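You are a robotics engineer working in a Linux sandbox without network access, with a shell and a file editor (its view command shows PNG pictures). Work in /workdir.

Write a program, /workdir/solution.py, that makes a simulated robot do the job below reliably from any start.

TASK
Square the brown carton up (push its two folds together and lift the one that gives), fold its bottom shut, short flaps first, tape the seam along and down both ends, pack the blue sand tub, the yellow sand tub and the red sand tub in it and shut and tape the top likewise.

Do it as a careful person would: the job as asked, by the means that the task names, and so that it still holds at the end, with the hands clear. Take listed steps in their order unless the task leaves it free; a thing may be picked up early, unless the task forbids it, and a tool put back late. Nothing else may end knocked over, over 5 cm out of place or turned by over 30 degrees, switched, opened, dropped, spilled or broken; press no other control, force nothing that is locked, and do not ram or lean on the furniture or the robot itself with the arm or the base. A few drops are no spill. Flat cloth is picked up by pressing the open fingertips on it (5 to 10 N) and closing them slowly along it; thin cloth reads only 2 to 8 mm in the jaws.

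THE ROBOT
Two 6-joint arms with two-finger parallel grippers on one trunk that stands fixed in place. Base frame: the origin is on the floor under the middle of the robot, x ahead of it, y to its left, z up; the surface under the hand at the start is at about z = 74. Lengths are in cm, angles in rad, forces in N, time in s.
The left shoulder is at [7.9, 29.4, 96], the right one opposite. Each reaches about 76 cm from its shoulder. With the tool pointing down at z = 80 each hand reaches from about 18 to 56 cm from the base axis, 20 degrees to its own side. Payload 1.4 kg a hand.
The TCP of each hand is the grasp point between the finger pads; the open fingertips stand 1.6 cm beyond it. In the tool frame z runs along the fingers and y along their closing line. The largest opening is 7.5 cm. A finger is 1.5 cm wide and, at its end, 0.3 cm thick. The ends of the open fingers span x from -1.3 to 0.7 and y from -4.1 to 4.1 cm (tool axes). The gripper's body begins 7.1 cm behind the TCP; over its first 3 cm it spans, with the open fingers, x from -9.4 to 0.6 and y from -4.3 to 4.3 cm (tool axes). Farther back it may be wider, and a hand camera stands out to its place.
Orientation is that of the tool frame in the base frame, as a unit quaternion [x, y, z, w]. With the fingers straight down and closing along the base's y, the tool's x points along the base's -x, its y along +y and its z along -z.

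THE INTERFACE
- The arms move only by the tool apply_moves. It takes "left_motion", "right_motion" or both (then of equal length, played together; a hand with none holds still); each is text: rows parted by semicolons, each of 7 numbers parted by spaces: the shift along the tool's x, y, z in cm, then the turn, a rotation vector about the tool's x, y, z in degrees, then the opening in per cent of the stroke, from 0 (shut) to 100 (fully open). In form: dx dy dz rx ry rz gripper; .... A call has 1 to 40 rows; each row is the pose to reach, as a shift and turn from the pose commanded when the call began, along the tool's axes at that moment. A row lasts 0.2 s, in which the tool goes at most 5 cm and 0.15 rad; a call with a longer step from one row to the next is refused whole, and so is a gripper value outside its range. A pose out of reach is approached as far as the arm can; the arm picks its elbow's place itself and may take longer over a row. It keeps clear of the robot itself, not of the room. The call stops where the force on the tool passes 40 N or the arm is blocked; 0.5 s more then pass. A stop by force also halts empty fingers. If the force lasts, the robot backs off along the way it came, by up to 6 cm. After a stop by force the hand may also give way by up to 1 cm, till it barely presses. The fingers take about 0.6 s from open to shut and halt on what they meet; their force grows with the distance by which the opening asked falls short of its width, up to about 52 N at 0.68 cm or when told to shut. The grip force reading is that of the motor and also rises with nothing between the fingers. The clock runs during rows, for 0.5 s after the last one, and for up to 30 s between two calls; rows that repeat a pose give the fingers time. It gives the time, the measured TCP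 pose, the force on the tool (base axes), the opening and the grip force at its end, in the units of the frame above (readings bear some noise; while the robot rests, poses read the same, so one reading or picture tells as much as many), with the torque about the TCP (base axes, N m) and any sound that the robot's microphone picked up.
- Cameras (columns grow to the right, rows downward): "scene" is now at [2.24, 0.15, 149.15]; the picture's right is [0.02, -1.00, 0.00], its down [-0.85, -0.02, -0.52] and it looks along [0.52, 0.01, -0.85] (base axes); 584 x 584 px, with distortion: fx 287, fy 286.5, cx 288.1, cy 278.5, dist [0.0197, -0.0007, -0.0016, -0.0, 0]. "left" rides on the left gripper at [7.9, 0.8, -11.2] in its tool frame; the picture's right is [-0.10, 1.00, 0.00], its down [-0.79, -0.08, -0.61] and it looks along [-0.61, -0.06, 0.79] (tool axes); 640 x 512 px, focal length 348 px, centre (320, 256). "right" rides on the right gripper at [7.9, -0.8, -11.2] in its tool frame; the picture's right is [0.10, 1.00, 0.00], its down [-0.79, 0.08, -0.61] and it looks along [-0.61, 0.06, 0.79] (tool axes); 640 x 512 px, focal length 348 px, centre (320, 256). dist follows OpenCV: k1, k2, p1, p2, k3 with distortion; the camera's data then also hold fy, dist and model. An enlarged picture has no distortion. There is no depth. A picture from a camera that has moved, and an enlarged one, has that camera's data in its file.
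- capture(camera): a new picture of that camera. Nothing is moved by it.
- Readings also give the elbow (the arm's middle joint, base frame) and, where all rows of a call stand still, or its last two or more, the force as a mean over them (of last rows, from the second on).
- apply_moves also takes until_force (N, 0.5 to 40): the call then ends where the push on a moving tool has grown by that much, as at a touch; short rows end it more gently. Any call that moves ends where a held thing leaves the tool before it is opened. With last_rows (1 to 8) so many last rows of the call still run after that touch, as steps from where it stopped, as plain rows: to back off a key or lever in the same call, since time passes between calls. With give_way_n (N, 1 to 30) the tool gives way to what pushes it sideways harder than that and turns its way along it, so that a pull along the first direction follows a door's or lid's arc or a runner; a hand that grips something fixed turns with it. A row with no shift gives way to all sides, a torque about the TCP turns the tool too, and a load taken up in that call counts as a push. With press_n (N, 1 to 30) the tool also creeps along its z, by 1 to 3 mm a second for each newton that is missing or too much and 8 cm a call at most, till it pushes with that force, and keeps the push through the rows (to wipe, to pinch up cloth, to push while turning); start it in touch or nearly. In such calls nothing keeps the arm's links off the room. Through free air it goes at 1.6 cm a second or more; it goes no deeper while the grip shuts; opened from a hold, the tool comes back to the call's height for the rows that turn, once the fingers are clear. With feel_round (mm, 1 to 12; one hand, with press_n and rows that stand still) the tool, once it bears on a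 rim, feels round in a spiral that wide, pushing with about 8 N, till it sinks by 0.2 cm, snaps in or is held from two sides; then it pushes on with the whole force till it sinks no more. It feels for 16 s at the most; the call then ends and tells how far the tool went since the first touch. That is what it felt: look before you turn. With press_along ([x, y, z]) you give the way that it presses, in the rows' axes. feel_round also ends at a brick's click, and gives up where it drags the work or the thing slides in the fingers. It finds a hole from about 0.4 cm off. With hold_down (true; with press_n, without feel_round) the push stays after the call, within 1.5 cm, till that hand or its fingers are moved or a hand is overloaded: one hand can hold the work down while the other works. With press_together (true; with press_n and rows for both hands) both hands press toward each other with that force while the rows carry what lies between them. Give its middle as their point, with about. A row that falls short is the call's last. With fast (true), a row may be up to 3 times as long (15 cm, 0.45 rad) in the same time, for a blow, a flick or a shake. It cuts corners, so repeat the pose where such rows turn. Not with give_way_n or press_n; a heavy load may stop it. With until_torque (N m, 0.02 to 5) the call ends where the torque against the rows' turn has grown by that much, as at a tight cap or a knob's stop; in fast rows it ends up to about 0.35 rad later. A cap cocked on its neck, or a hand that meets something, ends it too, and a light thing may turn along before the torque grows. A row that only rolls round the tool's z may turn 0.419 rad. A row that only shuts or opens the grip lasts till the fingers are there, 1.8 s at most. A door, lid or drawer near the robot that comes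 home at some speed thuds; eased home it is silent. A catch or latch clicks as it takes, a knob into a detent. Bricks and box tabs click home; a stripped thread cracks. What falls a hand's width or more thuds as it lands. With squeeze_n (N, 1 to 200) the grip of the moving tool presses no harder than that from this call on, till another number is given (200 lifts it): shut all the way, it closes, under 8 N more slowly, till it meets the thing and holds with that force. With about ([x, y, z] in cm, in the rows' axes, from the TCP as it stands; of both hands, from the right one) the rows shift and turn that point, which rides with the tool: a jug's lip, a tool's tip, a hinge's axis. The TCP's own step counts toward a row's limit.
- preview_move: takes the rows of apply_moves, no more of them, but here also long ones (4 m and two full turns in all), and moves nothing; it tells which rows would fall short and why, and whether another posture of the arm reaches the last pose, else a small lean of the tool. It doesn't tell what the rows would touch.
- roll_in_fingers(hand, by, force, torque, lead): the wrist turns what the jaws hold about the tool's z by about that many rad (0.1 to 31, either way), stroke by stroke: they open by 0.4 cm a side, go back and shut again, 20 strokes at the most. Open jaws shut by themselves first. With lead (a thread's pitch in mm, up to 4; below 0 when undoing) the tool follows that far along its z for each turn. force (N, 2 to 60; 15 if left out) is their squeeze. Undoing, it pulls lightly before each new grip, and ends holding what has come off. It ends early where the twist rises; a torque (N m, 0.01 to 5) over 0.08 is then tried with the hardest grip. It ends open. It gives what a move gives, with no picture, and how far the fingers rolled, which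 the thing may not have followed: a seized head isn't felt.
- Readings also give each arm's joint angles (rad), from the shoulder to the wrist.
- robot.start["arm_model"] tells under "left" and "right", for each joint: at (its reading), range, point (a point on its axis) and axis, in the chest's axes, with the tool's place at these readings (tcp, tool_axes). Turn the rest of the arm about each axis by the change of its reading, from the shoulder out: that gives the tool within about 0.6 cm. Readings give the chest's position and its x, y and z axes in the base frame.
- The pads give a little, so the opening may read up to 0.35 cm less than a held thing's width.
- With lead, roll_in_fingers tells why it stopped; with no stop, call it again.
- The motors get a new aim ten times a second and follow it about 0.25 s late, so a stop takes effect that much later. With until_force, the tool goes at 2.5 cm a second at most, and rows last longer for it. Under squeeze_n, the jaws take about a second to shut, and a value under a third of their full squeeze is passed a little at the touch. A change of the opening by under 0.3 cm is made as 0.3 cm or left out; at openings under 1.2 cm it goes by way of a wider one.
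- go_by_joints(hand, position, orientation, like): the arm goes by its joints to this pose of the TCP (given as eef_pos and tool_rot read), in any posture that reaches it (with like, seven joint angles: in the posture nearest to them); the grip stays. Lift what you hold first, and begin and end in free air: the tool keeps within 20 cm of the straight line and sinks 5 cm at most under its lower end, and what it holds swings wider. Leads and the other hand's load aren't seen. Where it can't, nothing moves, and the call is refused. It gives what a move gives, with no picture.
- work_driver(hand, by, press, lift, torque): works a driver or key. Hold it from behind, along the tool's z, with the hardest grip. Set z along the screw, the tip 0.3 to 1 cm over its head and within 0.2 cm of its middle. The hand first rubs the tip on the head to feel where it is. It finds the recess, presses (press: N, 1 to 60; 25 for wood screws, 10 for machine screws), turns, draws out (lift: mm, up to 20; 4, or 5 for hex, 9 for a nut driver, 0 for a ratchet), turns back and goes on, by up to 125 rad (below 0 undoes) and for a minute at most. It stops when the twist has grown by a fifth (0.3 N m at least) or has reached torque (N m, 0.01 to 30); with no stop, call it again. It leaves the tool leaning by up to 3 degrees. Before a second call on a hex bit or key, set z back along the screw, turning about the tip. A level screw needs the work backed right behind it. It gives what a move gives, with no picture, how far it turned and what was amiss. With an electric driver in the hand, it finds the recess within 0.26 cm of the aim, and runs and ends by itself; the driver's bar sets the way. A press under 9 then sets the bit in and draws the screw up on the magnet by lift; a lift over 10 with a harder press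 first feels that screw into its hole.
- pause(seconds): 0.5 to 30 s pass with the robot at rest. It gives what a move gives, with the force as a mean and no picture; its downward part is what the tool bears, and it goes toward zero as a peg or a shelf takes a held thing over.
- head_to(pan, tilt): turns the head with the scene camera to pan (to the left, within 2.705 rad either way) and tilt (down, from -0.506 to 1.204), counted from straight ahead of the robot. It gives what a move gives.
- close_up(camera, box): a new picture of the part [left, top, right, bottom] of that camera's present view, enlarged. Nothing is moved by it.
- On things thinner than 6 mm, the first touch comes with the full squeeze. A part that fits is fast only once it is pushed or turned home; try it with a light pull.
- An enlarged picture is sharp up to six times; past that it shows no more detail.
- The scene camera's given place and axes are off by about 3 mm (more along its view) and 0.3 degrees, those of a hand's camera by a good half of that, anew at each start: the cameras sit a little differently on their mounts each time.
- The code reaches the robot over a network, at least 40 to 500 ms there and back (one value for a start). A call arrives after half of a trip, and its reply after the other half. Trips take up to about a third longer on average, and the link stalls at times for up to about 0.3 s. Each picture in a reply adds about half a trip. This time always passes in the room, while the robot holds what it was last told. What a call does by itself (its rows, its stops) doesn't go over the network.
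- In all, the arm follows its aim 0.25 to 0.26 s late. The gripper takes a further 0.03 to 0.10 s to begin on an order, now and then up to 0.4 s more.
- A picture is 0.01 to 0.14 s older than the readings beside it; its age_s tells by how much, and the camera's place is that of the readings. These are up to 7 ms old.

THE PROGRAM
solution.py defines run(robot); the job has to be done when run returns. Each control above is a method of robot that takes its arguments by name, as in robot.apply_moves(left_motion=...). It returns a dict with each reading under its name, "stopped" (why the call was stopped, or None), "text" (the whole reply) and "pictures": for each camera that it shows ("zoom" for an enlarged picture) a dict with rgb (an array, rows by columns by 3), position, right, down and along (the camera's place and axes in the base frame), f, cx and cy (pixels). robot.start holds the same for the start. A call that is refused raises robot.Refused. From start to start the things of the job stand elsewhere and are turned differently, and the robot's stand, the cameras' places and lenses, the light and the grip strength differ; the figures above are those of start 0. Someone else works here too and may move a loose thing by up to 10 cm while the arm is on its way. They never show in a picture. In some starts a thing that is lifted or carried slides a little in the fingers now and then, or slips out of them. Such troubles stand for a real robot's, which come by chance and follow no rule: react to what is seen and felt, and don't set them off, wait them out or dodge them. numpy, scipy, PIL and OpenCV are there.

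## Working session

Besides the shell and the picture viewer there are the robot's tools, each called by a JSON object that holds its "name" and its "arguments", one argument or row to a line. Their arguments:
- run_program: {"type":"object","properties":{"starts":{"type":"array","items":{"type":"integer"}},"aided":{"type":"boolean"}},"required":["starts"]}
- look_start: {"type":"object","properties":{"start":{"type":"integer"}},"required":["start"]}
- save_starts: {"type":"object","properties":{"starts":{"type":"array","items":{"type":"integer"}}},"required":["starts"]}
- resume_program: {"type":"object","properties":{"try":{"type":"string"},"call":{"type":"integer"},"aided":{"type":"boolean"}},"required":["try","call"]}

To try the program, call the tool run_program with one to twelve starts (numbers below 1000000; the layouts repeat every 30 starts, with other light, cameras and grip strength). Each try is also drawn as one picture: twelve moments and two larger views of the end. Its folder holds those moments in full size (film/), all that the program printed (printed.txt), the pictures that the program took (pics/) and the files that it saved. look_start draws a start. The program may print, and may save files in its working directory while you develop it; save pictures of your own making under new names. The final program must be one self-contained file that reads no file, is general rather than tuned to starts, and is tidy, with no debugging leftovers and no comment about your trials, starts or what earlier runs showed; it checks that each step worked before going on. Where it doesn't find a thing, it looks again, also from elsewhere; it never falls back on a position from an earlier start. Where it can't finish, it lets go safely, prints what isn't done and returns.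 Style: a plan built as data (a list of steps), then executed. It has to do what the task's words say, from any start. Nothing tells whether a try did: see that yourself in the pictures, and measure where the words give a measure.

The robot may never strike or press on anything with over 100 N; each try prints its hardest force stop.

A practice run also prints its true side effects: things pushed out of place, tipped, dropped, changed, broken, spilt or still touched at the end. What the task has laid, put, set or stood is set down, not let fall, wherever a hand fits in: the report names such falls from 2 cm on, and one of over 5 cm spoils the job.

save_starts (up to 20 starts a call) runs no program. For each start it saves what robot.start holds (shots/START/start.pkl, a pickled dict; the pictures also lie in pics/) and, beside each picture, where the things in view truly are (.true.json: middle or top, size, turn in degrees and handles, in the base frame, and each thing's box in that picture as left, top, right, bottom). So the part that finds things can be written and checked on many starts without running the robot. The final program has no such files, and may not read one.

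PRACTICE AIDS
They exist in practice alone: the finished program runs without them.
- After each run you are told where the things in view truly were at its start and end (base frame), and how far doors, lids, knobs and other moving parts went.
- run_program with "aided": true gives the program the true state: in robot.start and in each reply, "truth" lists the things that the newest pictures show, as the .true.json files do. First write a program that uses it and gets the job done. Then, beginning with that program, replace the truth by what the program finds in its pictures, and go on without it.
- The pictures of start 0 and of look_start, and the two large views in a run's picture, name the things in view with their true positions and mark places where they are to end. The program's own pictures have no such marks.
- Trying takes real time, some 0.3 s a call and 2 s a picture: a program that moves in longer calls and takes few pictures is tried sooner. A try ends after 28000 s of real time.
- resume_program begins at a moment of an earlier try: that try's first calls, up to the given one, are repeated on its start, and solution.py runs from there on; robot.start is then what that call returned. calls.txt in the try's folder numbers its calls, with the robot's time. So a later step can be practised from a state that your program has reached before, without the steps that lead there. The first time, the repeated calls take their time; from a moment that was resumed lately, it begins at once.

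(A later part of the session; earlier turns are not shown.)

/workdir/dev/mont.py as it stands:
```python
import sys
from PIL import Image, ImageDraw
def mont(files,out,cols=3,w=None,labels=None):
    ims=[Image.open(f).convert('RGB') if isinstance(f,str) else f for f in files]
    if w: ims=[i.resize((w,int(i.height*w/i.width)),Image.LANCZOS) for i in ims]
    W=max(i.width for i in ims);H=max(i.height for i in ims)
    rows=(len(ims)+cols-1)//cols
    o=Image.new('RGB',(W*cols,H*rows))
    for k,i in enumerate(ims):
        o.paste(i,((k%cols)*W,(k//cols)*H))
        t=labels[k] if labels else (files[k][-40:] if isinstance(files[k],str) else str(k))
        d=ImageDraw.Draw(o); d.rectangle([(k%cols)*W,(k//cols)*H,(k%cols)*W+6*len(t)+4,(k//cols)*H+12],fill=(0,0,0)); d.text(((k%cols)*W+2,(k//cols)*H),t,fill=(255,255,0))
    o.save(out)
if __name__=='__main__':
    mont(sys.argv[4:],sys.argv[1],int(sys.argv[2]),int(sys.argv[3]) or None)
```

View /workdir/tmp/v.png

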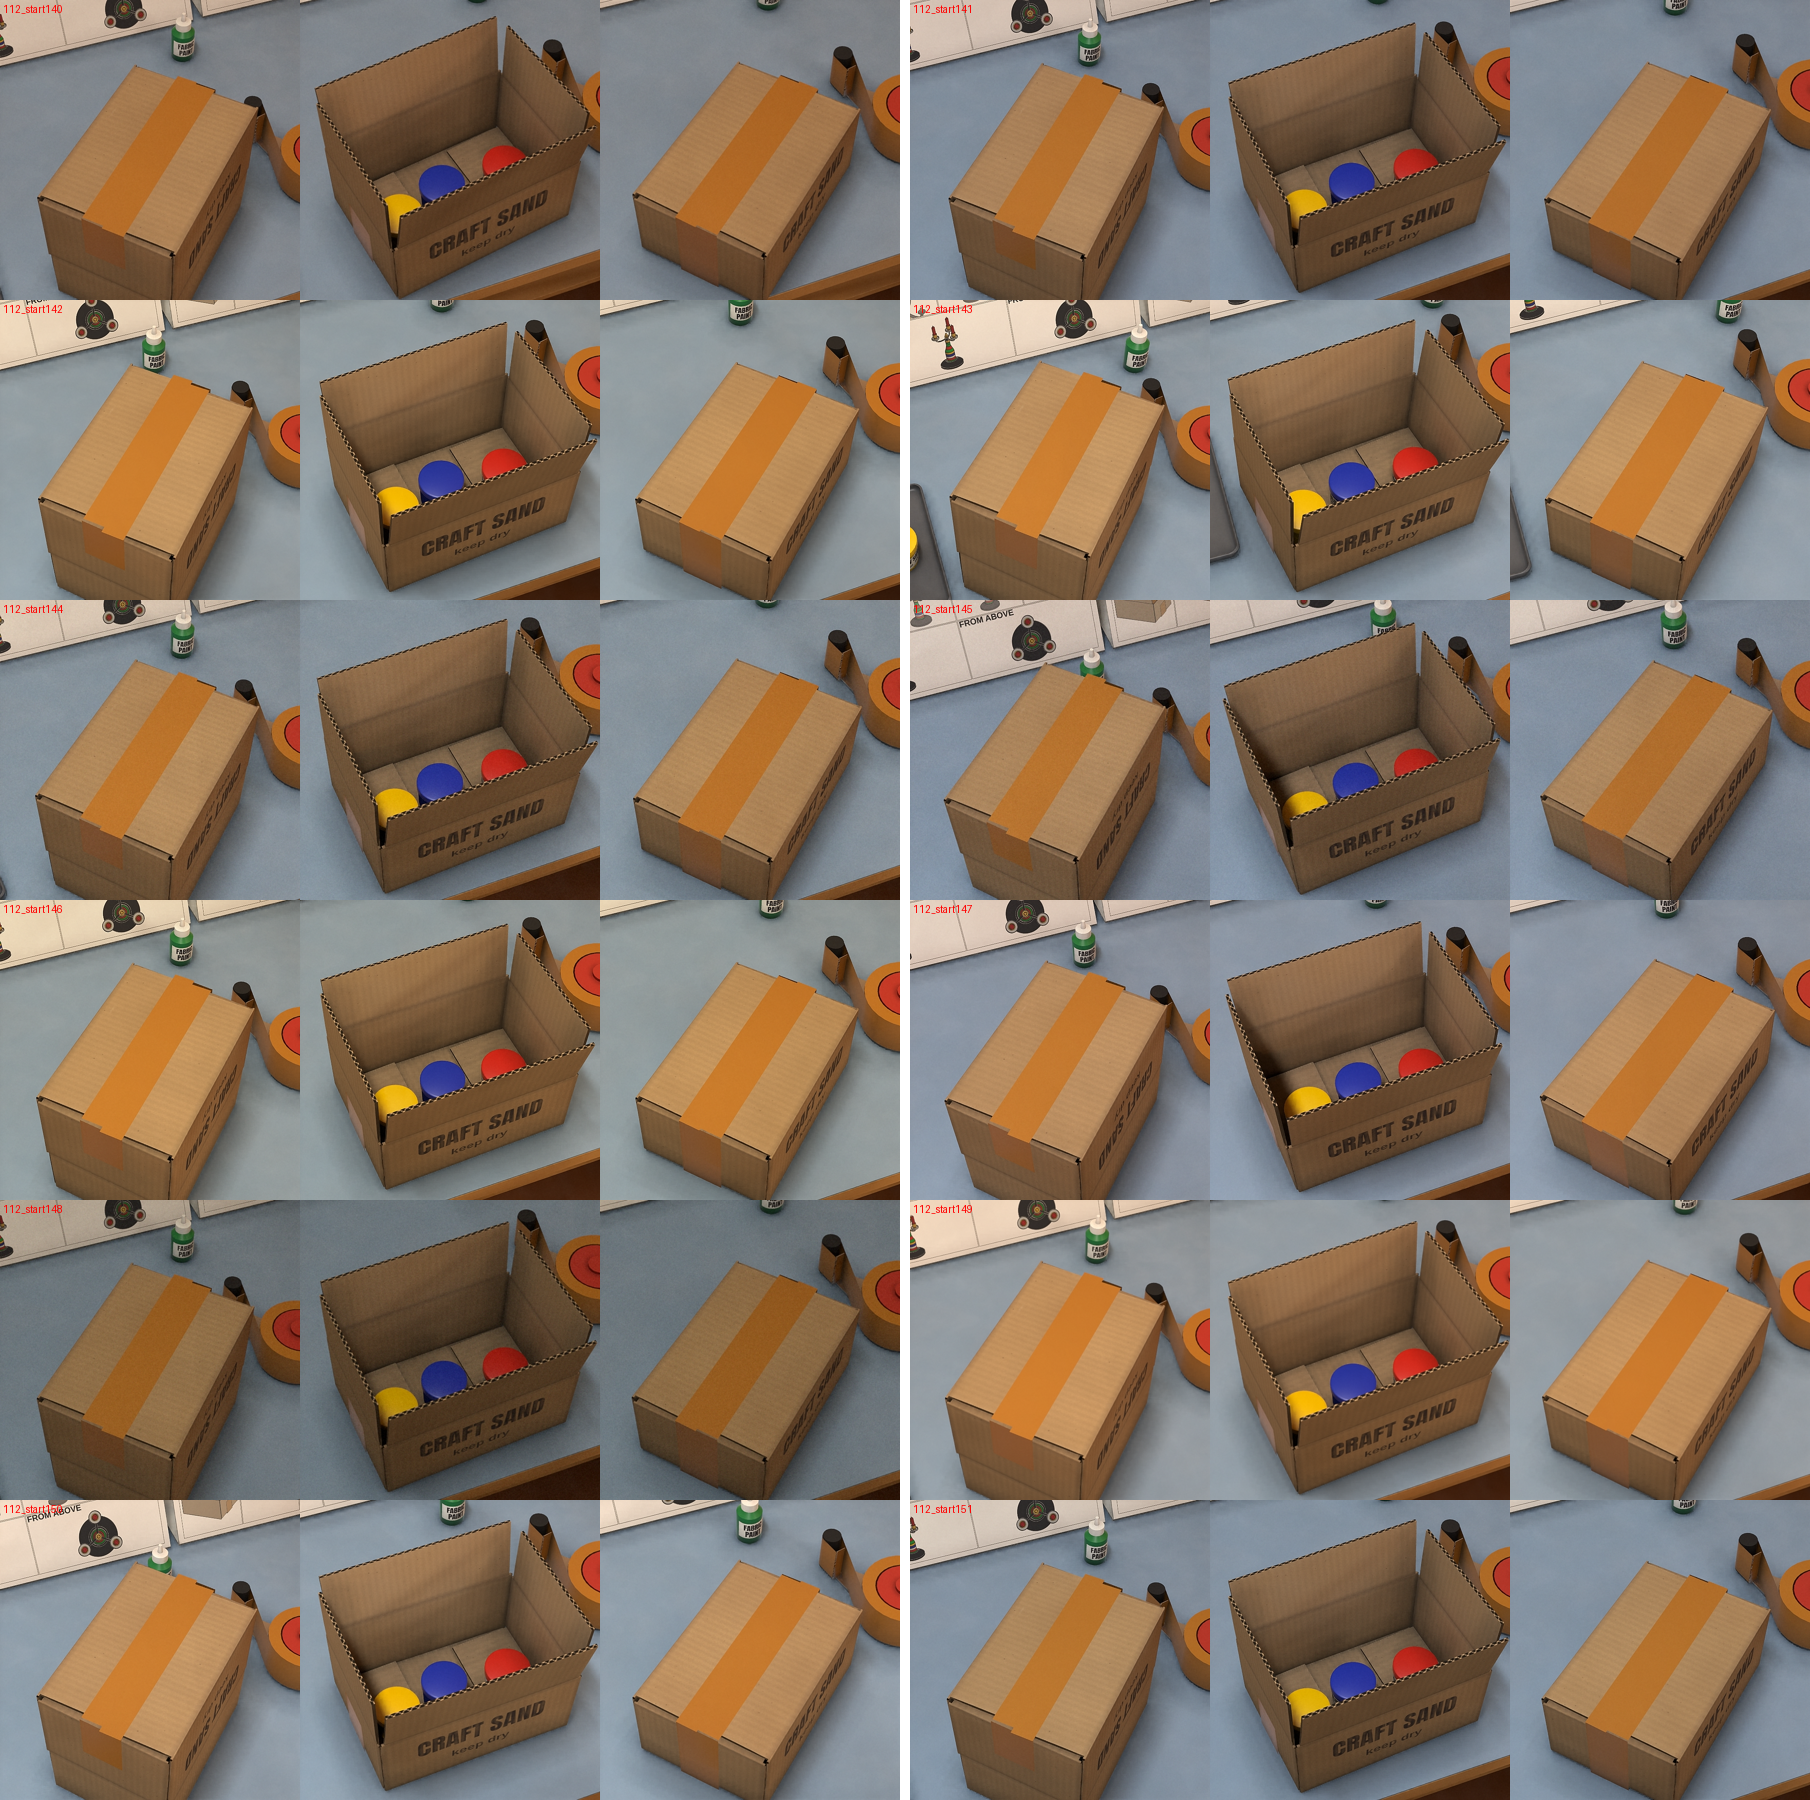

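View /workdir/runs/112_start150/film.png

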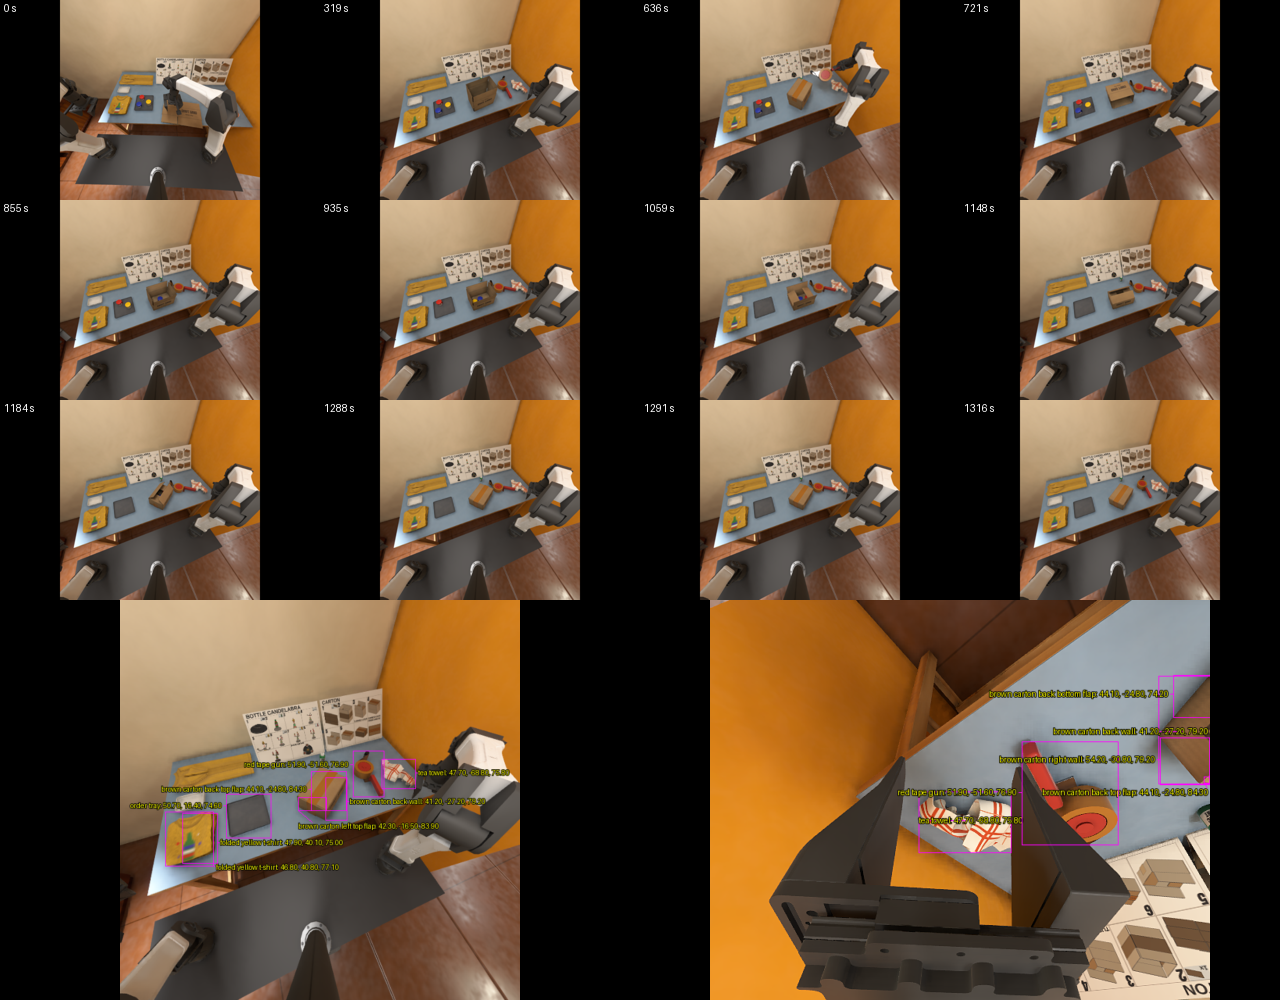

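```bash
cd /workdir; ls runs/112_start140/pics | grep -v json | grep -v zoom | tr '\n' ' '; echo; ls runs/112_start140 runs/112_start140/film; F=""; for d in runs/112_*; do F="$F $(ls $d/pics/*right.png | tail -1)"; done; ./py dev/mont.py tmp/m.png 4 440 $F
```

```text
000_left.png 000_right.png 000_scene.png 007_scene.png 008_scene.png 009_scene.png 010_scene.png 011_scene.png 013_scene.png 014_scene.png 015_scene.png 016_scene.png 051_scene.png 100_scene.png 116_scene.png 134_scene.png 136_scene.png 164_scene.png 166_scene.png 178_scene.png 180_scene.png 195_scene.png 197_scene.png 225_scene.png 227_scene.png 238_scene.png 240_scene.png 251_scene.png 253_scene.png 256_right.png 268_scene.png 270_scene.png 272_scene.png 280_scene.png 286_scene.png 288_scene.png 290_scene.png 293_right.png 301_scene.png 347_scene.png 350_scene.png 352_scene.png 354_scene.png 362_scene.png 368_scene.png 370_scene.png 388_scene.png 390_scene.png 401_scene.png 403_scene.png 416_scene.png 418_scene.png 420_scene.png 421_scene.png 422_scene.png 424_right.png 433_scene.png 435_right.png 446_scene.png 449_scene.png 451_scene.png 452_scene.png 455_right.png 466_scene.png 469_scene.png 471_scene.png 473_left.png 482_scene.png 485_right.png 496_scene.png 499_scene.png 522_scene.png 524_scene.png 539_scene.png 541_scene.png 551_scene.png 553_scene.png 555_scene.png 557_scene.png 565_scene.png 571_scene.png 573_scene.png 575_scene.png 578_right.png 586_scene.png 631_scene.png 634_scene.png 636_scene.png 638_scene.png 641_right.png 652_scene.png 654_scene.png 
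runs/112_start140:
calls.txt
film
film.png
pics
printed.txt
solution.py

runs/112_start140/film:
00_0s.png
01_180s.png
02_555s.png
03_710s.png
04_860s.png
05_941s.png
06_1053s.png
07_1164s.png
08_1242s.png
09_1345s.png
10_1391s.png
11_1393s.png
```

View /workdir/tmp/m.png

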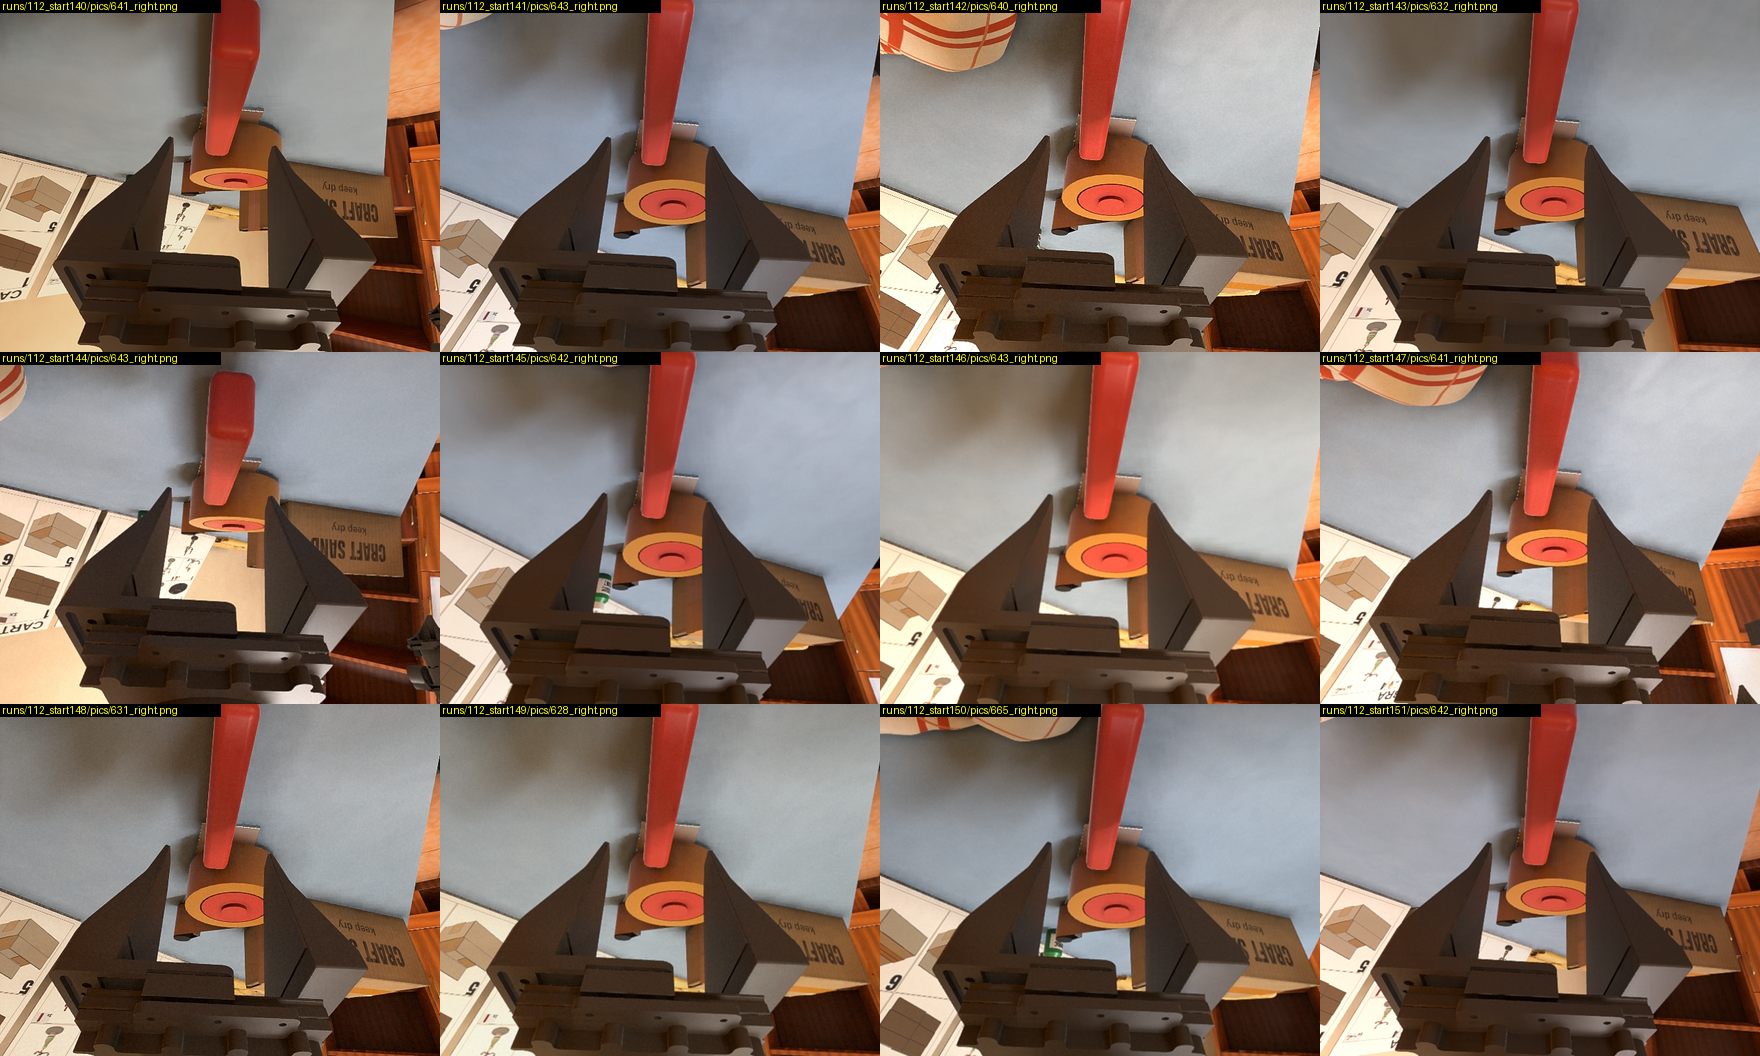

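```bash
cd /workdir; cat > tmp/crop.py <<'E'
import glob,sys,numpy as np
from PIL import Image, ImageDraw, ImageOps
ds=sorted(glob.glob('runs/%s_start*'%sys.argv[1]))
out=Image.new('RGB',(6*300,2*420),'white')
for k,d in enumerate(ds):
    f=sorted(glob.glob(d+'/pics/*right.png'))[-1]
    im=Image.open(f).convert('RGB').crop((330,250,430,390)).resize((300,420),Image.BICUBIC).rotate(180)
    a=(np.asarray(im)/255.)**0.65*255
    im=Image.fromarray(a.astype(np.uint8))
    ImageDraw.Draw(im).text((3,3),d[5:],fill=(255,255,0))
    out.paste(im,(300*(k%6),420*(k//6)))
out.save('tmp/m.png')
E
./py tmp/crop.py 112
```

```text
(no output)
```

View /workdir/tmp/m.png

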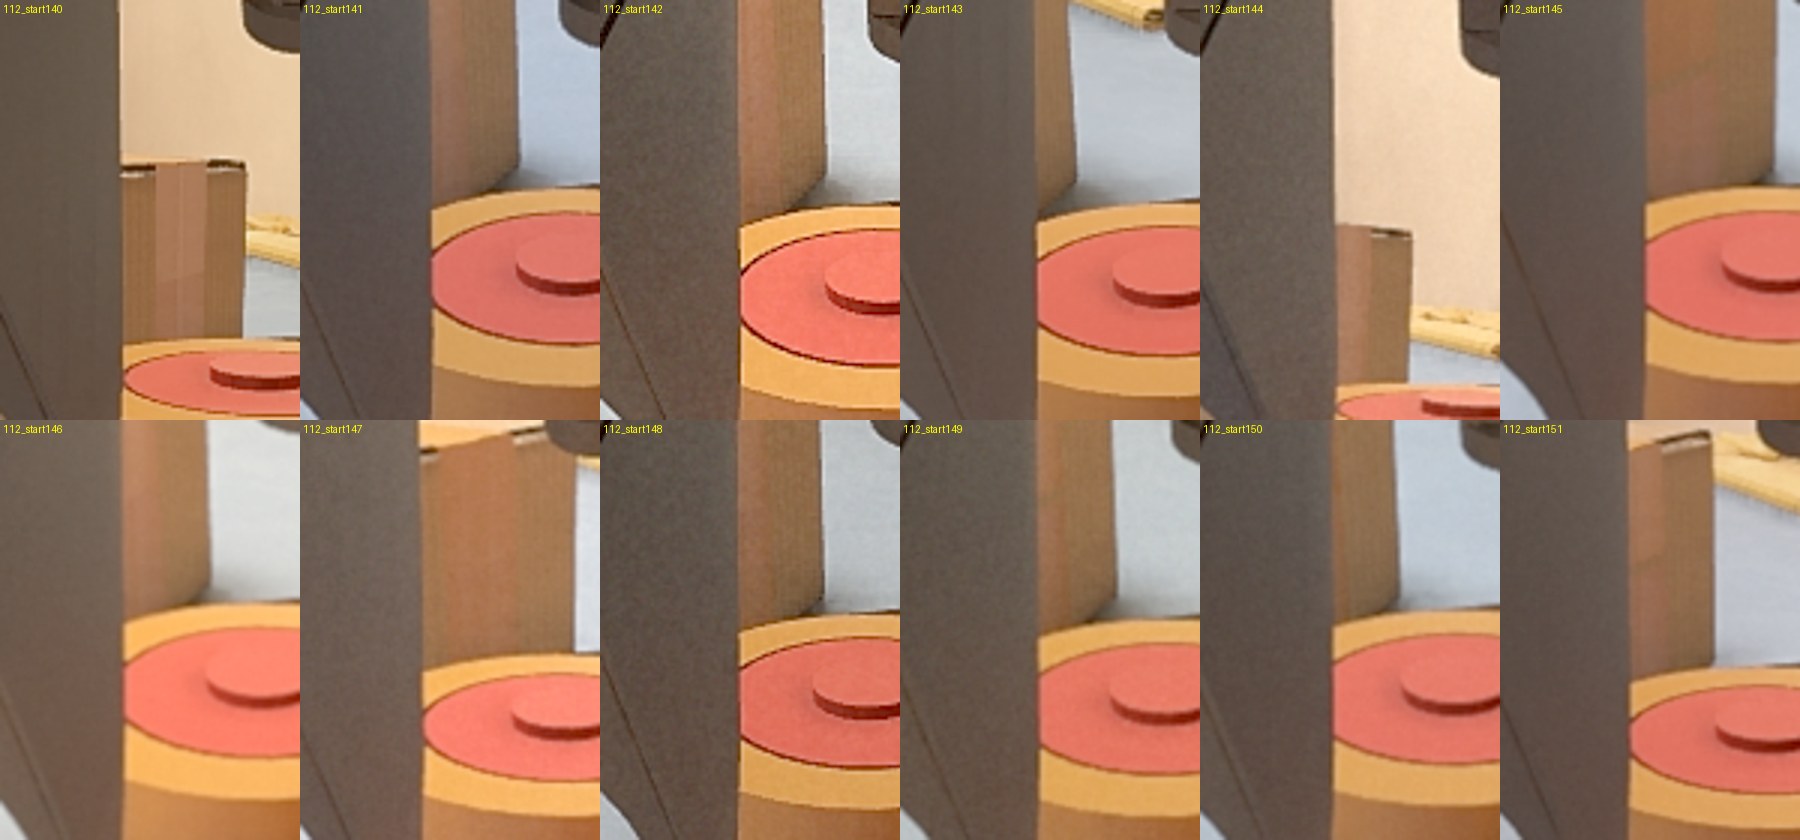

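```bash
cd /workdir; ls runs/112_start143/pics/*right.png runs/112_start150/pics/*right.png | tr '\n' ' '; ./py dev/mont.py tmp/m.png 4 440 $(ls runs/112_start143/pics/*right.png | tail -7) runs/112_start143/film.png
```

```text
runs/112_start143/pics/000_right.png runs/112_start143/pics/257_right.png runs/112_start143/pics/294_right.png runs/112_start143/pics/436_right.png runs/112_start143/pics/456_right.png runs/112_start143/pics/474_right.png runs/112_start143/pics/568_right.png runs/112_start143/pics/632_right.png runs/112_start150/pics/000_right.png runs/112_start150/pics/256_right.png runs/112_start150/pics/292_right.png runs/112_start150/pics/436_right.png runs/112_start150/pics/456_right.png runs/112_start150/pics/469_right.png runs/112_start150/pics/477_right.png runs/112_start150/pics/508_right.png runs/112_start150/pics/602_right.png runs/112_start150/pics/665_right.png 
```

View /workdir/tmp/m.png

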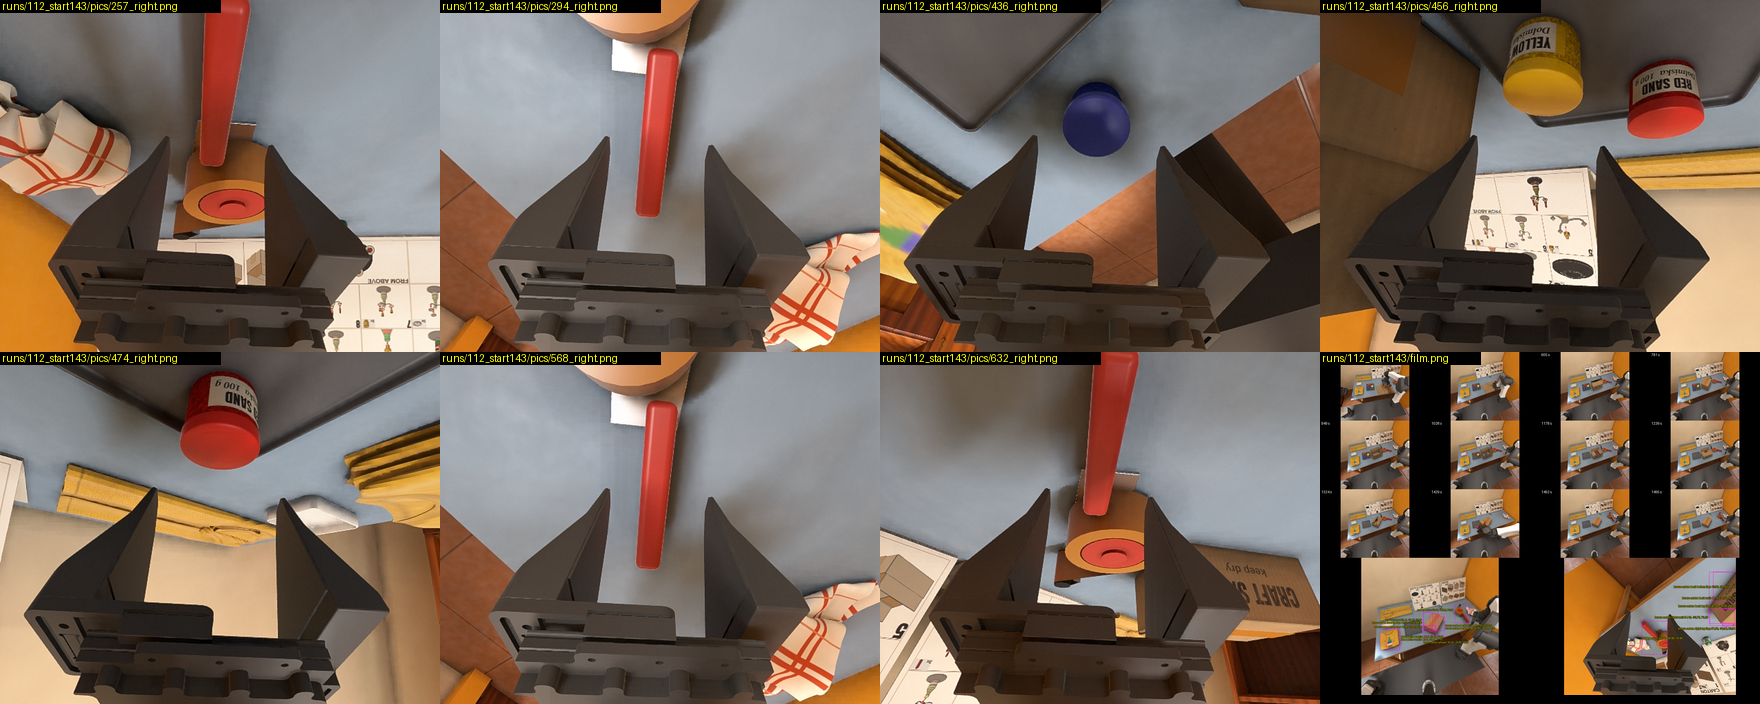

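```bash
cd /workdir; sed -n 528,900p solution.py
```

```text
# ---------------------------------------------------------------- the things

HALF_LENGTH, HALF_WIDTH, HALF_HEIGHT, FLAP, BOARD = 11.0, 7.5, 5.05, 7.5, 0.35
END, SIDE = HALF_LENGTH + BOARD, HALF_WIDTH + BOARD

COLOURS = ('blue', 'yellow', 'red')
TUB_RADIUS, TUB_HEIGHT, TRAY_FLOOR = 2.6, 4.2, 0.4


class Box(namedtuple('Box', 'centre yaw')):
    """The squared carton. s runs along its seam to the left, n across it away from the robot."""

    @property
    def s(self):
        return toward(self.yaw)

    @property
    def n(self):
        return toward(self.yaw - 90)

    @property
    def rim(self):
        return self.centre + HALF_HEIGHT * Z


# The gun lies on its side plate, but may come to rest otherwise when it falls: the rise of its head, and its turn about its length.
ON_PLATE, ON_ROLL, ON_ROLLER = (0, 0), (21, -90), (7, 90)


class Gun(namedtuple('Gun', 'hub yaw attitude', defaults=(ON_PLATE,))):
    """The tape gun: the middle of its roll, the heading from its handle to its head, and how it rests."""

    @property
    def axes(self):
        """Columns: toward its head, to its left, and away from its side plate."""
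        return turn(Z, self.yaw) @ turn(Y, -self.attitude[0]) @ turn(X, self.attitude[1])

    def at(self, places):
        return self.hub + places @ self.axes.T


# Places on the gun, in its own axes.
HANDLE = vec(-10.5, -2.6, -0.3)
ROLLER = vec(10.3, -6.0, 0)
PLATE = np.array([(-7.1, -4.6, -2.9), (-7, 1, -2.9), (3.4, 0.8, -2.9), (11.3, -6.2, -2.9), (10.6, -7.1, -2.9)])
GUN_MIDDLE = vec(-1, -1, 0)
GUN_WEIGHT = 4.5
GUN_HEIGHT = TABLE + 2.9
ROLLER_RADIUS = 1.2
GUN_BALLS = np.array([[3.9 * cos(a), 3.9 * sin(a), z, 1.8] for a in range(0, 360, 36) for z in (-1.4, 1.4)] + [[0, 0, 0, 3.4]]
                     + [[f, -2.6, 0, 1.7] for f in (-8, -11, -14, -17.5)] + [[*ROLLER, 2.7], [6.5, -4, 0, 2.8]])


def gun_block(gun):
    return Block(gun.at(vec(-3.8, -0.95, 0)), gun.yaw, np.abs(turn(Z, -gun.yaw) @ gun.axes) @ (15.4, 6.4, 2.9))


# ---------------------------------------------------------------- seeing

def cuboid(centre, half, axes=np.eye(3)):
    return centre + np.array(list(product((-1, 1), repeat=3))) * half @ axes


def cylinder(centre, radius, height):
    return np.array([centre + radius * toward(a) + z * Z for a in range(0, 360, 15) for z in (-height / 2, height / 2)])


def paint(canvas, pixels):
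    cv2.fillConvexPoly(canvas, cv2.convexHull(np.round(pixels * 16).astype(np.int32)), 255, cv2.LINE_8, 4)


def paint_balls(canvas, view, balls, corner=(0, 0)):
    balls = balls[(balls[:, :3] - view.p) @ view.R[2] > 10]
    for pixel, radius in zip(view.pixel(balls[:, :3]) - corner, balls[:, 3] * view.scale(balls[:, :3])):
        cv2.circle(canvas, (int(pixel[0]), int(pixel[1])), int(radius), 255, -1)


def silhouette(view, parts, balls=()):
    canvas = np.zeros(view.rgb.shape[:2], np.uint8)
    for part in parts:
        paint(canvas, view.pixel(part))
    for some in balls:
        paint_balls(canvas, view, some)
    return canvas


def log_colour(view):
    return np.log(cv2.GaussianBlur(view.rgb.astype(np.float32), (0, 0), 0.8) + 4)


def table_colour(view):
    """The table is the coolest colour in front of the robot; all others are judged against it, whatever the light."""
    samples = view.sample(log_colour(view), np.array([[(x, y, TABLE) for x in range(42, 66, 2) for y in range(-45, 25, 2)]]))[0]
    return np.median(samples[np.argsort(samples[:, 0] - samples[:, 2])[:len(samples) * 3 // 10]], 0)


class Colours:
    """What each pixel of a picture seems to show."""

    def __init__(self, view, table):
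        r, g, b = np.moveaxis(log_colour(view) - table, 2, 0)
        self.light = (r + g) / 2
        self.red = r - g > 0.85
        self.reddish = self.red | (r - g > 0.4) & (g - b < 0.6 * (r - g))
        self.yellowish = (g - b > 0.55) & (r - g < 0.48 * (g - b))
        self.yellow = self.yellowish & (r - g < 0.34 * (g - b))
        self.blue = b - g > 0.4
        self.bluish = b - g > 0.15
        self.brown = (r - b > 0.42) & ~self.red & ~self.yellowish
        self.orange = self.brown & (r - b > 1.05) & (r - g > 0.4) & (self.light > -0.9)
        self.table = (np.abs(r - b) < 0.3) & (self.light > -0.35)
        self.dark = (r - b < 0.42) & (self.light < -0.35)

    def lid(self, colour):
        """Cardboard in deep shade is as red as a lid, but much darker."""
        return dict(blue=self.blue, yellow=self.yellow, red=self.red & (self.light > -1.1))[colour]

    def tub(self, colour):
        return dict(blue=self.bluish, yellow=self.yellowish, red=self.reddish)[colour]


def evidence_within(view, evidence, parts):
    """Evidence is 1 where a thing seems to be, -1 where it is not, and 0 where that cannot be told."""
    inside = silhouette(view, parts)
    return cv2.mean(evidence, inside)[0] * cv2.countNonZero(inside)


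def outline_misfit(view, evidence, parts):
    return 1 - evidence_within(view, evidence, parts) / (np.maximum(evidence, 0).sum() + 1)


def fit_outline(view, evidence, shape, guesses, steps, penalty=lambda x: 0):
    """The values for which the convex parts of shape(values) cover most of the evidence, and the share that does not fit."""
    total = np.maximum(evidence, 0).sum() + 1

    def misfit(x):
        return 1 - evidence_within(view, evidence, shape(x)) / total + penalty(x)

    def descend(x, size, rounds):
        options = dict(initial_simplex=np.vstack([x, x + size * np.diag(steps)]), maxfev=rounds * len(x), xatol=0.03, fatol=1e-4)
        return minimize(misfit, x, method='Nelder-Mead', options=options)

    best = min((descend(x, 1.5, 25) for x in sorted(guesses, key=misfit)[:3]), key=lambda fit: fit.fun)
    for size in (-1, 0.4):
        best = descend(best.x, size, 45)
    return best.x, best.fun


def evidence_of(mask, hidden):
    return np.where(hidden, 0, np.where(mask, 1, -1)).astype(np.float32)


def plan_view(view, image, z, x_range, y_range, cell=0.25):
    """An image laid out on a level plane, and the place of each of its cells."""
    x, y = np.meshgrid(np.arange(*x_range, cell), np.arange(*y_range, cell), indexing='ij')
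    places = np.stack([x, y, np.full_like(x, z)], -1)
    return view.sample(image.astype(np.float32), places), places


def largest_patch(mask, least=1):
    labels, count = ndimage.label(ndimage.binary_opening(mask, iterations=least))
    if not count:
        raise Trouble('nothing of the colour sought is in view')
    return labels == 1 + np.bincount(labels.ravel())[1:].argmax()


# The carton's stances, and the angle between its long and short walls in each.
FLAT, LYING, LYING_TAPED, BOTTOM_UP, UPRIGHT = 'flat', 'lying', 'lying with its bottom shut', 'bottom up', 'upright'
SKEWS = {FLAT: 2, LYING: 90, LYING_TAPED: 90, BOTTOM_UP: 90, UPRIGHT: 90}
NEAR, FAR, LEFT, RIGHT = range(4)


def carton_axes(stance, x, y, yaw, skew):
    """The carton's middle, and the directions of its long walls, of its short walls and toward its working end."""
    s, n = toward(yaw), toward(yaw - 90)
    if stance in (BOTTOM_UP, UPRIGHT):
        return vec(x, y, TABLE + HALF_HEIGHT + (FLAP + 0.1 if stance == BOTTOM_UP else BOARD)), s, sin(skew) * n - cos(skew) * s, Z
    across = sin(skew) * Z - cos(skew) * s
    return vec(x, y, TABLE + BOARD) + HALF_WIDTH * across, s, across, -n


def carton_flaps(middle, s, across, up, angles):
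    """The corners of the near, far, left and right flap at one end: two at the crease, then two at the free edge."""
    over, beside = unit(across - s * (across @ s)), unit(s - across * (across @ s))
    long = [(side * HALF_WIDTH * across, -side * over, 10.7 * s, HALF_HEIGHT) for side in (-1, 1)]
    short = [(side * HALF_LENGTH * s, -side * beside, 7.2 * across, HALF_HEIGHT - BOARD) for side in (1, -1)]
    flaps = []
    for (wall, inward, half, height), angle in zip(long + short, angles):
        crease = middle + wall - BOARD / 2 * inward + height * up
        edge = crease + FLAP * (cos(angle) * up + sin(angle) * inward)
        flaps.append(np.array([crease - half, crease + half, edge + half, edge - half]))
    return flaps


def carton_shape(stance, values):
    """Values: x, y, yaw, the angle between long and short walls, and the angles of the four flaps at the working end."""
    middle, s, across, up = carton_axes(stance, *values[:4])
    walls = cuboid(middle, (END, SIDE, HALF_HEIGHT), np.array([s, across, up])) if stance != FLAT else \
        cuboid(middle, (HALF_LENGTH + HALF_WIDTH, 0.55, HALF_HEIGHT), np.array([s, Z, up]))
    parts = [walls] + carton_flaps(middle, s, across, up, values[4:])
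    if stance in (FLAT, LYING, BOTTOM_UP):
        parts += carton_flaps(middle, s, across, -up, (0, 0, 0, 0))
    return parts


def in_sight(eye, points, sheets):
    """Which points no sheet hides; a sheet is a parallelogram."""
    free = np.ones(len(points), bool)
    for a, b, _, d in sheets:
        normal = np.cross(b - a, d - a)
        share = (a - eye) @ normal / ((points - eye) @ normal + 1e-9)
        place = (eye + share[:, None] * (points - eye) - a) @ np.linalg.pinv(np.array([b - a, d - a]))
        free &= (share > 0.995) | (np.abs(place - 0.5).max(1) > 0.5)
    return free


def flap_angles(view, light, evidence, stance, values, which):
    """The angles at which the flaps' free edges lie best on edges in the picture."""
    slope = np.dstack([cv2.Sobel(light, cv2.CV_32F, *order) for order in ((1, 0), (0, 1))]) * (evidence != 0)[..., None]
    axes = carton_axes(stance, *values[:4])
    walls = [np.array([a, b, b - 10 * axes[3], a - 10 * axes[3]]) for a, b, _, _ in carton_flaps(*axes, values[4:])]
    along = np.linspace(0.1, 0.97, 24)[:, None]

    def merit(angles, k):
        flaps = carton_flaps(*axes, angles)
        a, b, c, d = flaps.pop(k)
        total = 0
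        for begin, end in ((a, d), (b, c), (d, c)):
            points = begin + along * (end - begin)
            way = unit(np.diff(view.pixel([begin, end]), axis=0)[0])
            aside = np.cross(unit(end - begin), unit(begin - view.p))
            band = points + np.array([-0.15, 0, 0.15])[:, None, None] * unit(aside)
            strength = np.minimum(np.abs(view.sample(slope, band) @ (-way[1], way[0])).max(0) / 0.3, 1)
            astray = view.sample(evidence, band).max(0) < -0.9
            total += np.mean((strength - 0.35 - 2 * astray) * in_sight(view.p, points, walls + flaps))
        return total + evidence_within(view, evidence, carton_shape(stance, np.r_[values[:4], angles])) / view.scale(axes[0]) ** 2 / 15

    angles = np.array(values[4:], float)
    for k in which + which[:-1]:
        options = np.tile(angles, (32, 1))
        options[:, k] = np.linspace(-32, 92, 32)
        angles = max(options, key=partial(merit, k=k))
    return angles


def tub_shape(lid, axes=np.eye(3)):
    """A tub's lid and its body, turned about its middle to these axes."""
    parts = cylinder((TUB_HEIGHT / 2 - 0.45) * Z, TUB_RADIUS, 0.9), cylinder(vec(0, 0, 0), TUB_RADIUS - 0.15, TUB_HEIGHT)
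    return [lid - TUB_HEIGHT / 2 * Z + part @ axes.T for part in parts]


def gun_shape(hub, axes):
    """The roll and the handle of a gun with these axes (columns: toward its head, to its left, up)."""
    return [hub + part @ axes.T for part in (cylinder(vec(0, 0, 0.1), 5.33, 5), cuboid(vec(-12.3, -2.6, 0), (6.6, 1.1, 1.05)))]


def head_shape(hub, axes):
    """The roll, and the tape that runs from it round the roller."""
    strand = np.vstack([cylinder(ROLLER, ROLLER_RADIUS, 4.8), cuboid(vec(4.5, 0.5, 0), (0.1, 0.1, 2.4))])
    return [gun_shape(hub, axes)[0], hub + strand @ axes.T]


def resting_gun(place, yaw, attitude):
    """The gun in this attitude, with its lowest point on the table."""
    gun = Gun(level(place, 0), yaw, attitude)
    lowest = np.vstack([gun.at(PLATE), *gun_shape(gun.hub, gun.axes), *head_shape(gun.hub, gun.axes)])[:, 2].min()
    return gun._replace(hub=level(place, TABLE - lowest))


# ---------------------------------------------------------------- finding out where the hands truly are

def finger(side, sections):
    return np.array([(x, side * (STROKE / 2 + 0.15 + y), z) for z, back, thick in sections for x in (back, 0.7) for y in (0, thick)])


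def landmarks(arm):
    """In tool axes: the hand camera's case and the two open fingertips, and the parts that they grow out of."""
    middle, axes = arm.camera[0] - 1.2 * arm.camera[1][2], arm.camera[1]
    marks = [cuboid(middle, 1.1, axes)] + [finger(side, ((1.6, -0.4, 0.15), (-1.4, -3.7, 1))) for side in (1, -1)]
    stems = [np.vstack([cuboid(middle, 0.6), cuboid(vec(-2, 0, -12.5), 0.7)])]
    return marks, stems + [finger(side, ((-1.2, -3.5, 1), (-5.5, -9, 2.2))) for side in (1, -1)]


def outline_filter(view, arm, q, which):
    """A filter that answers to a landmark's dark outline on a light ground, its corner in the picture, and the share in sight."""
    p, R = arm.fk(q)
    marks, stems = ([view.pixel(p + part @ R.T) for part in parts] for parts in landmarks(arm))
    mark, scale = marks.pop(which), view.scale(p)
    corner = np.floor(mark.min(0) - 0.7 * scale).astype(int)
    body, rest = np.zeros((2, *np.ceil(mark.max(0) + 0.7 * scale - corner).astype(int)[::-1]), np.uint8)
    paint(body, mark - corner)
    for other in marks + stems:
        paint(rest, other - corner)
    paint_balls(rest, view, np.delete(arm.balls(q), [0, 1, 2, 3, 4, 5, 14, 15, 16], 0) * (1, 1, 1, 0.9), corner)
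    whole = cv2.GaussianBlur(body.astype(np.float32), (0, 0), 0.15 * scale) - body
    seen = whole * (cv2.GaussianBlur(rest, (0, 0), 0.1 * scale) < 30)
    outer, inner = np.maximum(seen, 0), np.maximum(-seen, 0)
    return outer / (outer.sum() + 1) - inner / (inner.sum() + 1), corner, np.abs(seen).sum() / np.abs(whole).sum()


def find_landmark(view, light, arm, q, which, reach):
    """The pixel at which a landmark's middle is seen, within reach of where it is expected, or None."""
    pattern, corner, share = outline_filter(view, arm, q, which)
    p, R = arm.fk(q)
    span = int(reach * view.scale(p)) + 2
    size = np.array(pattern.shape[::-1]) + 2 * span
    window = cv2.getRectSubPix(np.clip(light, -0.9, -0.15), tuple(size.tolist()), tuple((corner - span + (size - 1) / 2).tolist()))
    contrast = cv2.GaussianBlur(cv2.matchTemplate(window, pattern, cv2.TM_CCORR), (0, 0), 1)
    if share < 0.5 or contrast.max() < 0.2:
        return None
    shift = np.array(cv2.minMaxLoc(contrast)[3]) - span
    return view.pixel(p + R @ landmarks(arm)[0][which].mean(0)) + shift


ERROR_SPREAD = np.r_[np.radians([1, 1, 1, 4, 4, 4]), 2, 2, 2, 0.25, 0.25, 0.25]


def fit_arm(arm, shots, touches):
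    """Fit the errors of the joint readings to pictures (view, lightness, joint angles) and to touches (joint angles, height).

    Returns how many of the landmarks agree with the fit.
    """
    middles = [mark.mean(0) for mark in landmarks(arm)[0]]
    errors = np.zeros(12)

    def misses(x, sightings):
        arm.dq, arm.dp = x[:6], x[6:9]
        poses = [arm.fk(q) for _, _, q in shots]
        return np.array([(shots[k][0].pixel(poses[k][0] + poses[k][1] @ (middles[which] + x[9:] * (which == 0))) - pixel)
                         / shots[k][0].scale(poses[k][0]) for k, which, pixel in sightings]).reshape(-1, 2)

    def residuals(x, sightings, noise):
        seen = misses(x, sightings).ravel() / noise
        felt = [(lowest_point(arm, q) - z) / noise * 2 for q, z in touches]
        return np.r_[seen, felt, 0.7 * x / ERROR_SPREAD]

    arm.dq, arm.dp = errors[:6], errors[6:9]
    for reach, marks, noise in ((4, [0], 0.8), (2, [0, 1, 2], 0.4), (0.8, [0, 1, 2], 0.2)):
        found = [(k, which, find_landmark(view, light, arm, q, which, reach))
                 for k, (view, light, q) in enumerate(shots) for which in marks]
        found = [sighting for sighting in found if sighting[2] is not None]
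        errors = least_squares(residuals, errors, loss='soft_l1', x_scale=ERROR_SPREAD, args=(found, noise)).x
        apart = np.linalg.norm(misses(errors, found), axis=1)
    return int((apart < 0.4).sum())


def lowest_point(arm, q):
    p, R = arm.fk(q)
    return min((p + R @ vec(x, y, 1.6))[2] for x in (-0.4, 0.7) for y in (-0.25, 0.25))


# ---------------------------------------------------------------- finding the things

PARKING = dict(left=Way(vec(22, 42, 97), lean(35, 20)), right=Way(vec(20, -50, 97), lean(-45, 10)))
HEAD_POSES = ((-0.35, 0.95), (-0.65, 0.85), (0.0, 0.85))
BOARDS_BEHIND = 41


class Job:
    """What is known of the things, and the places chosen for the work."""

    def __init__(self, robot):
        self.rig = Rig(robot)
        self.table = self.edge = self.right_end = None
        self.stance, self.carton, self.box = FLAT, np.zeros(8), None
        self.gun = self.gun_home = self.gun_rest = self.grasp = None
        self.flat = self.bench = self.taping = None

    @property
    def flaps(self):
        return self.carton[4:]
```

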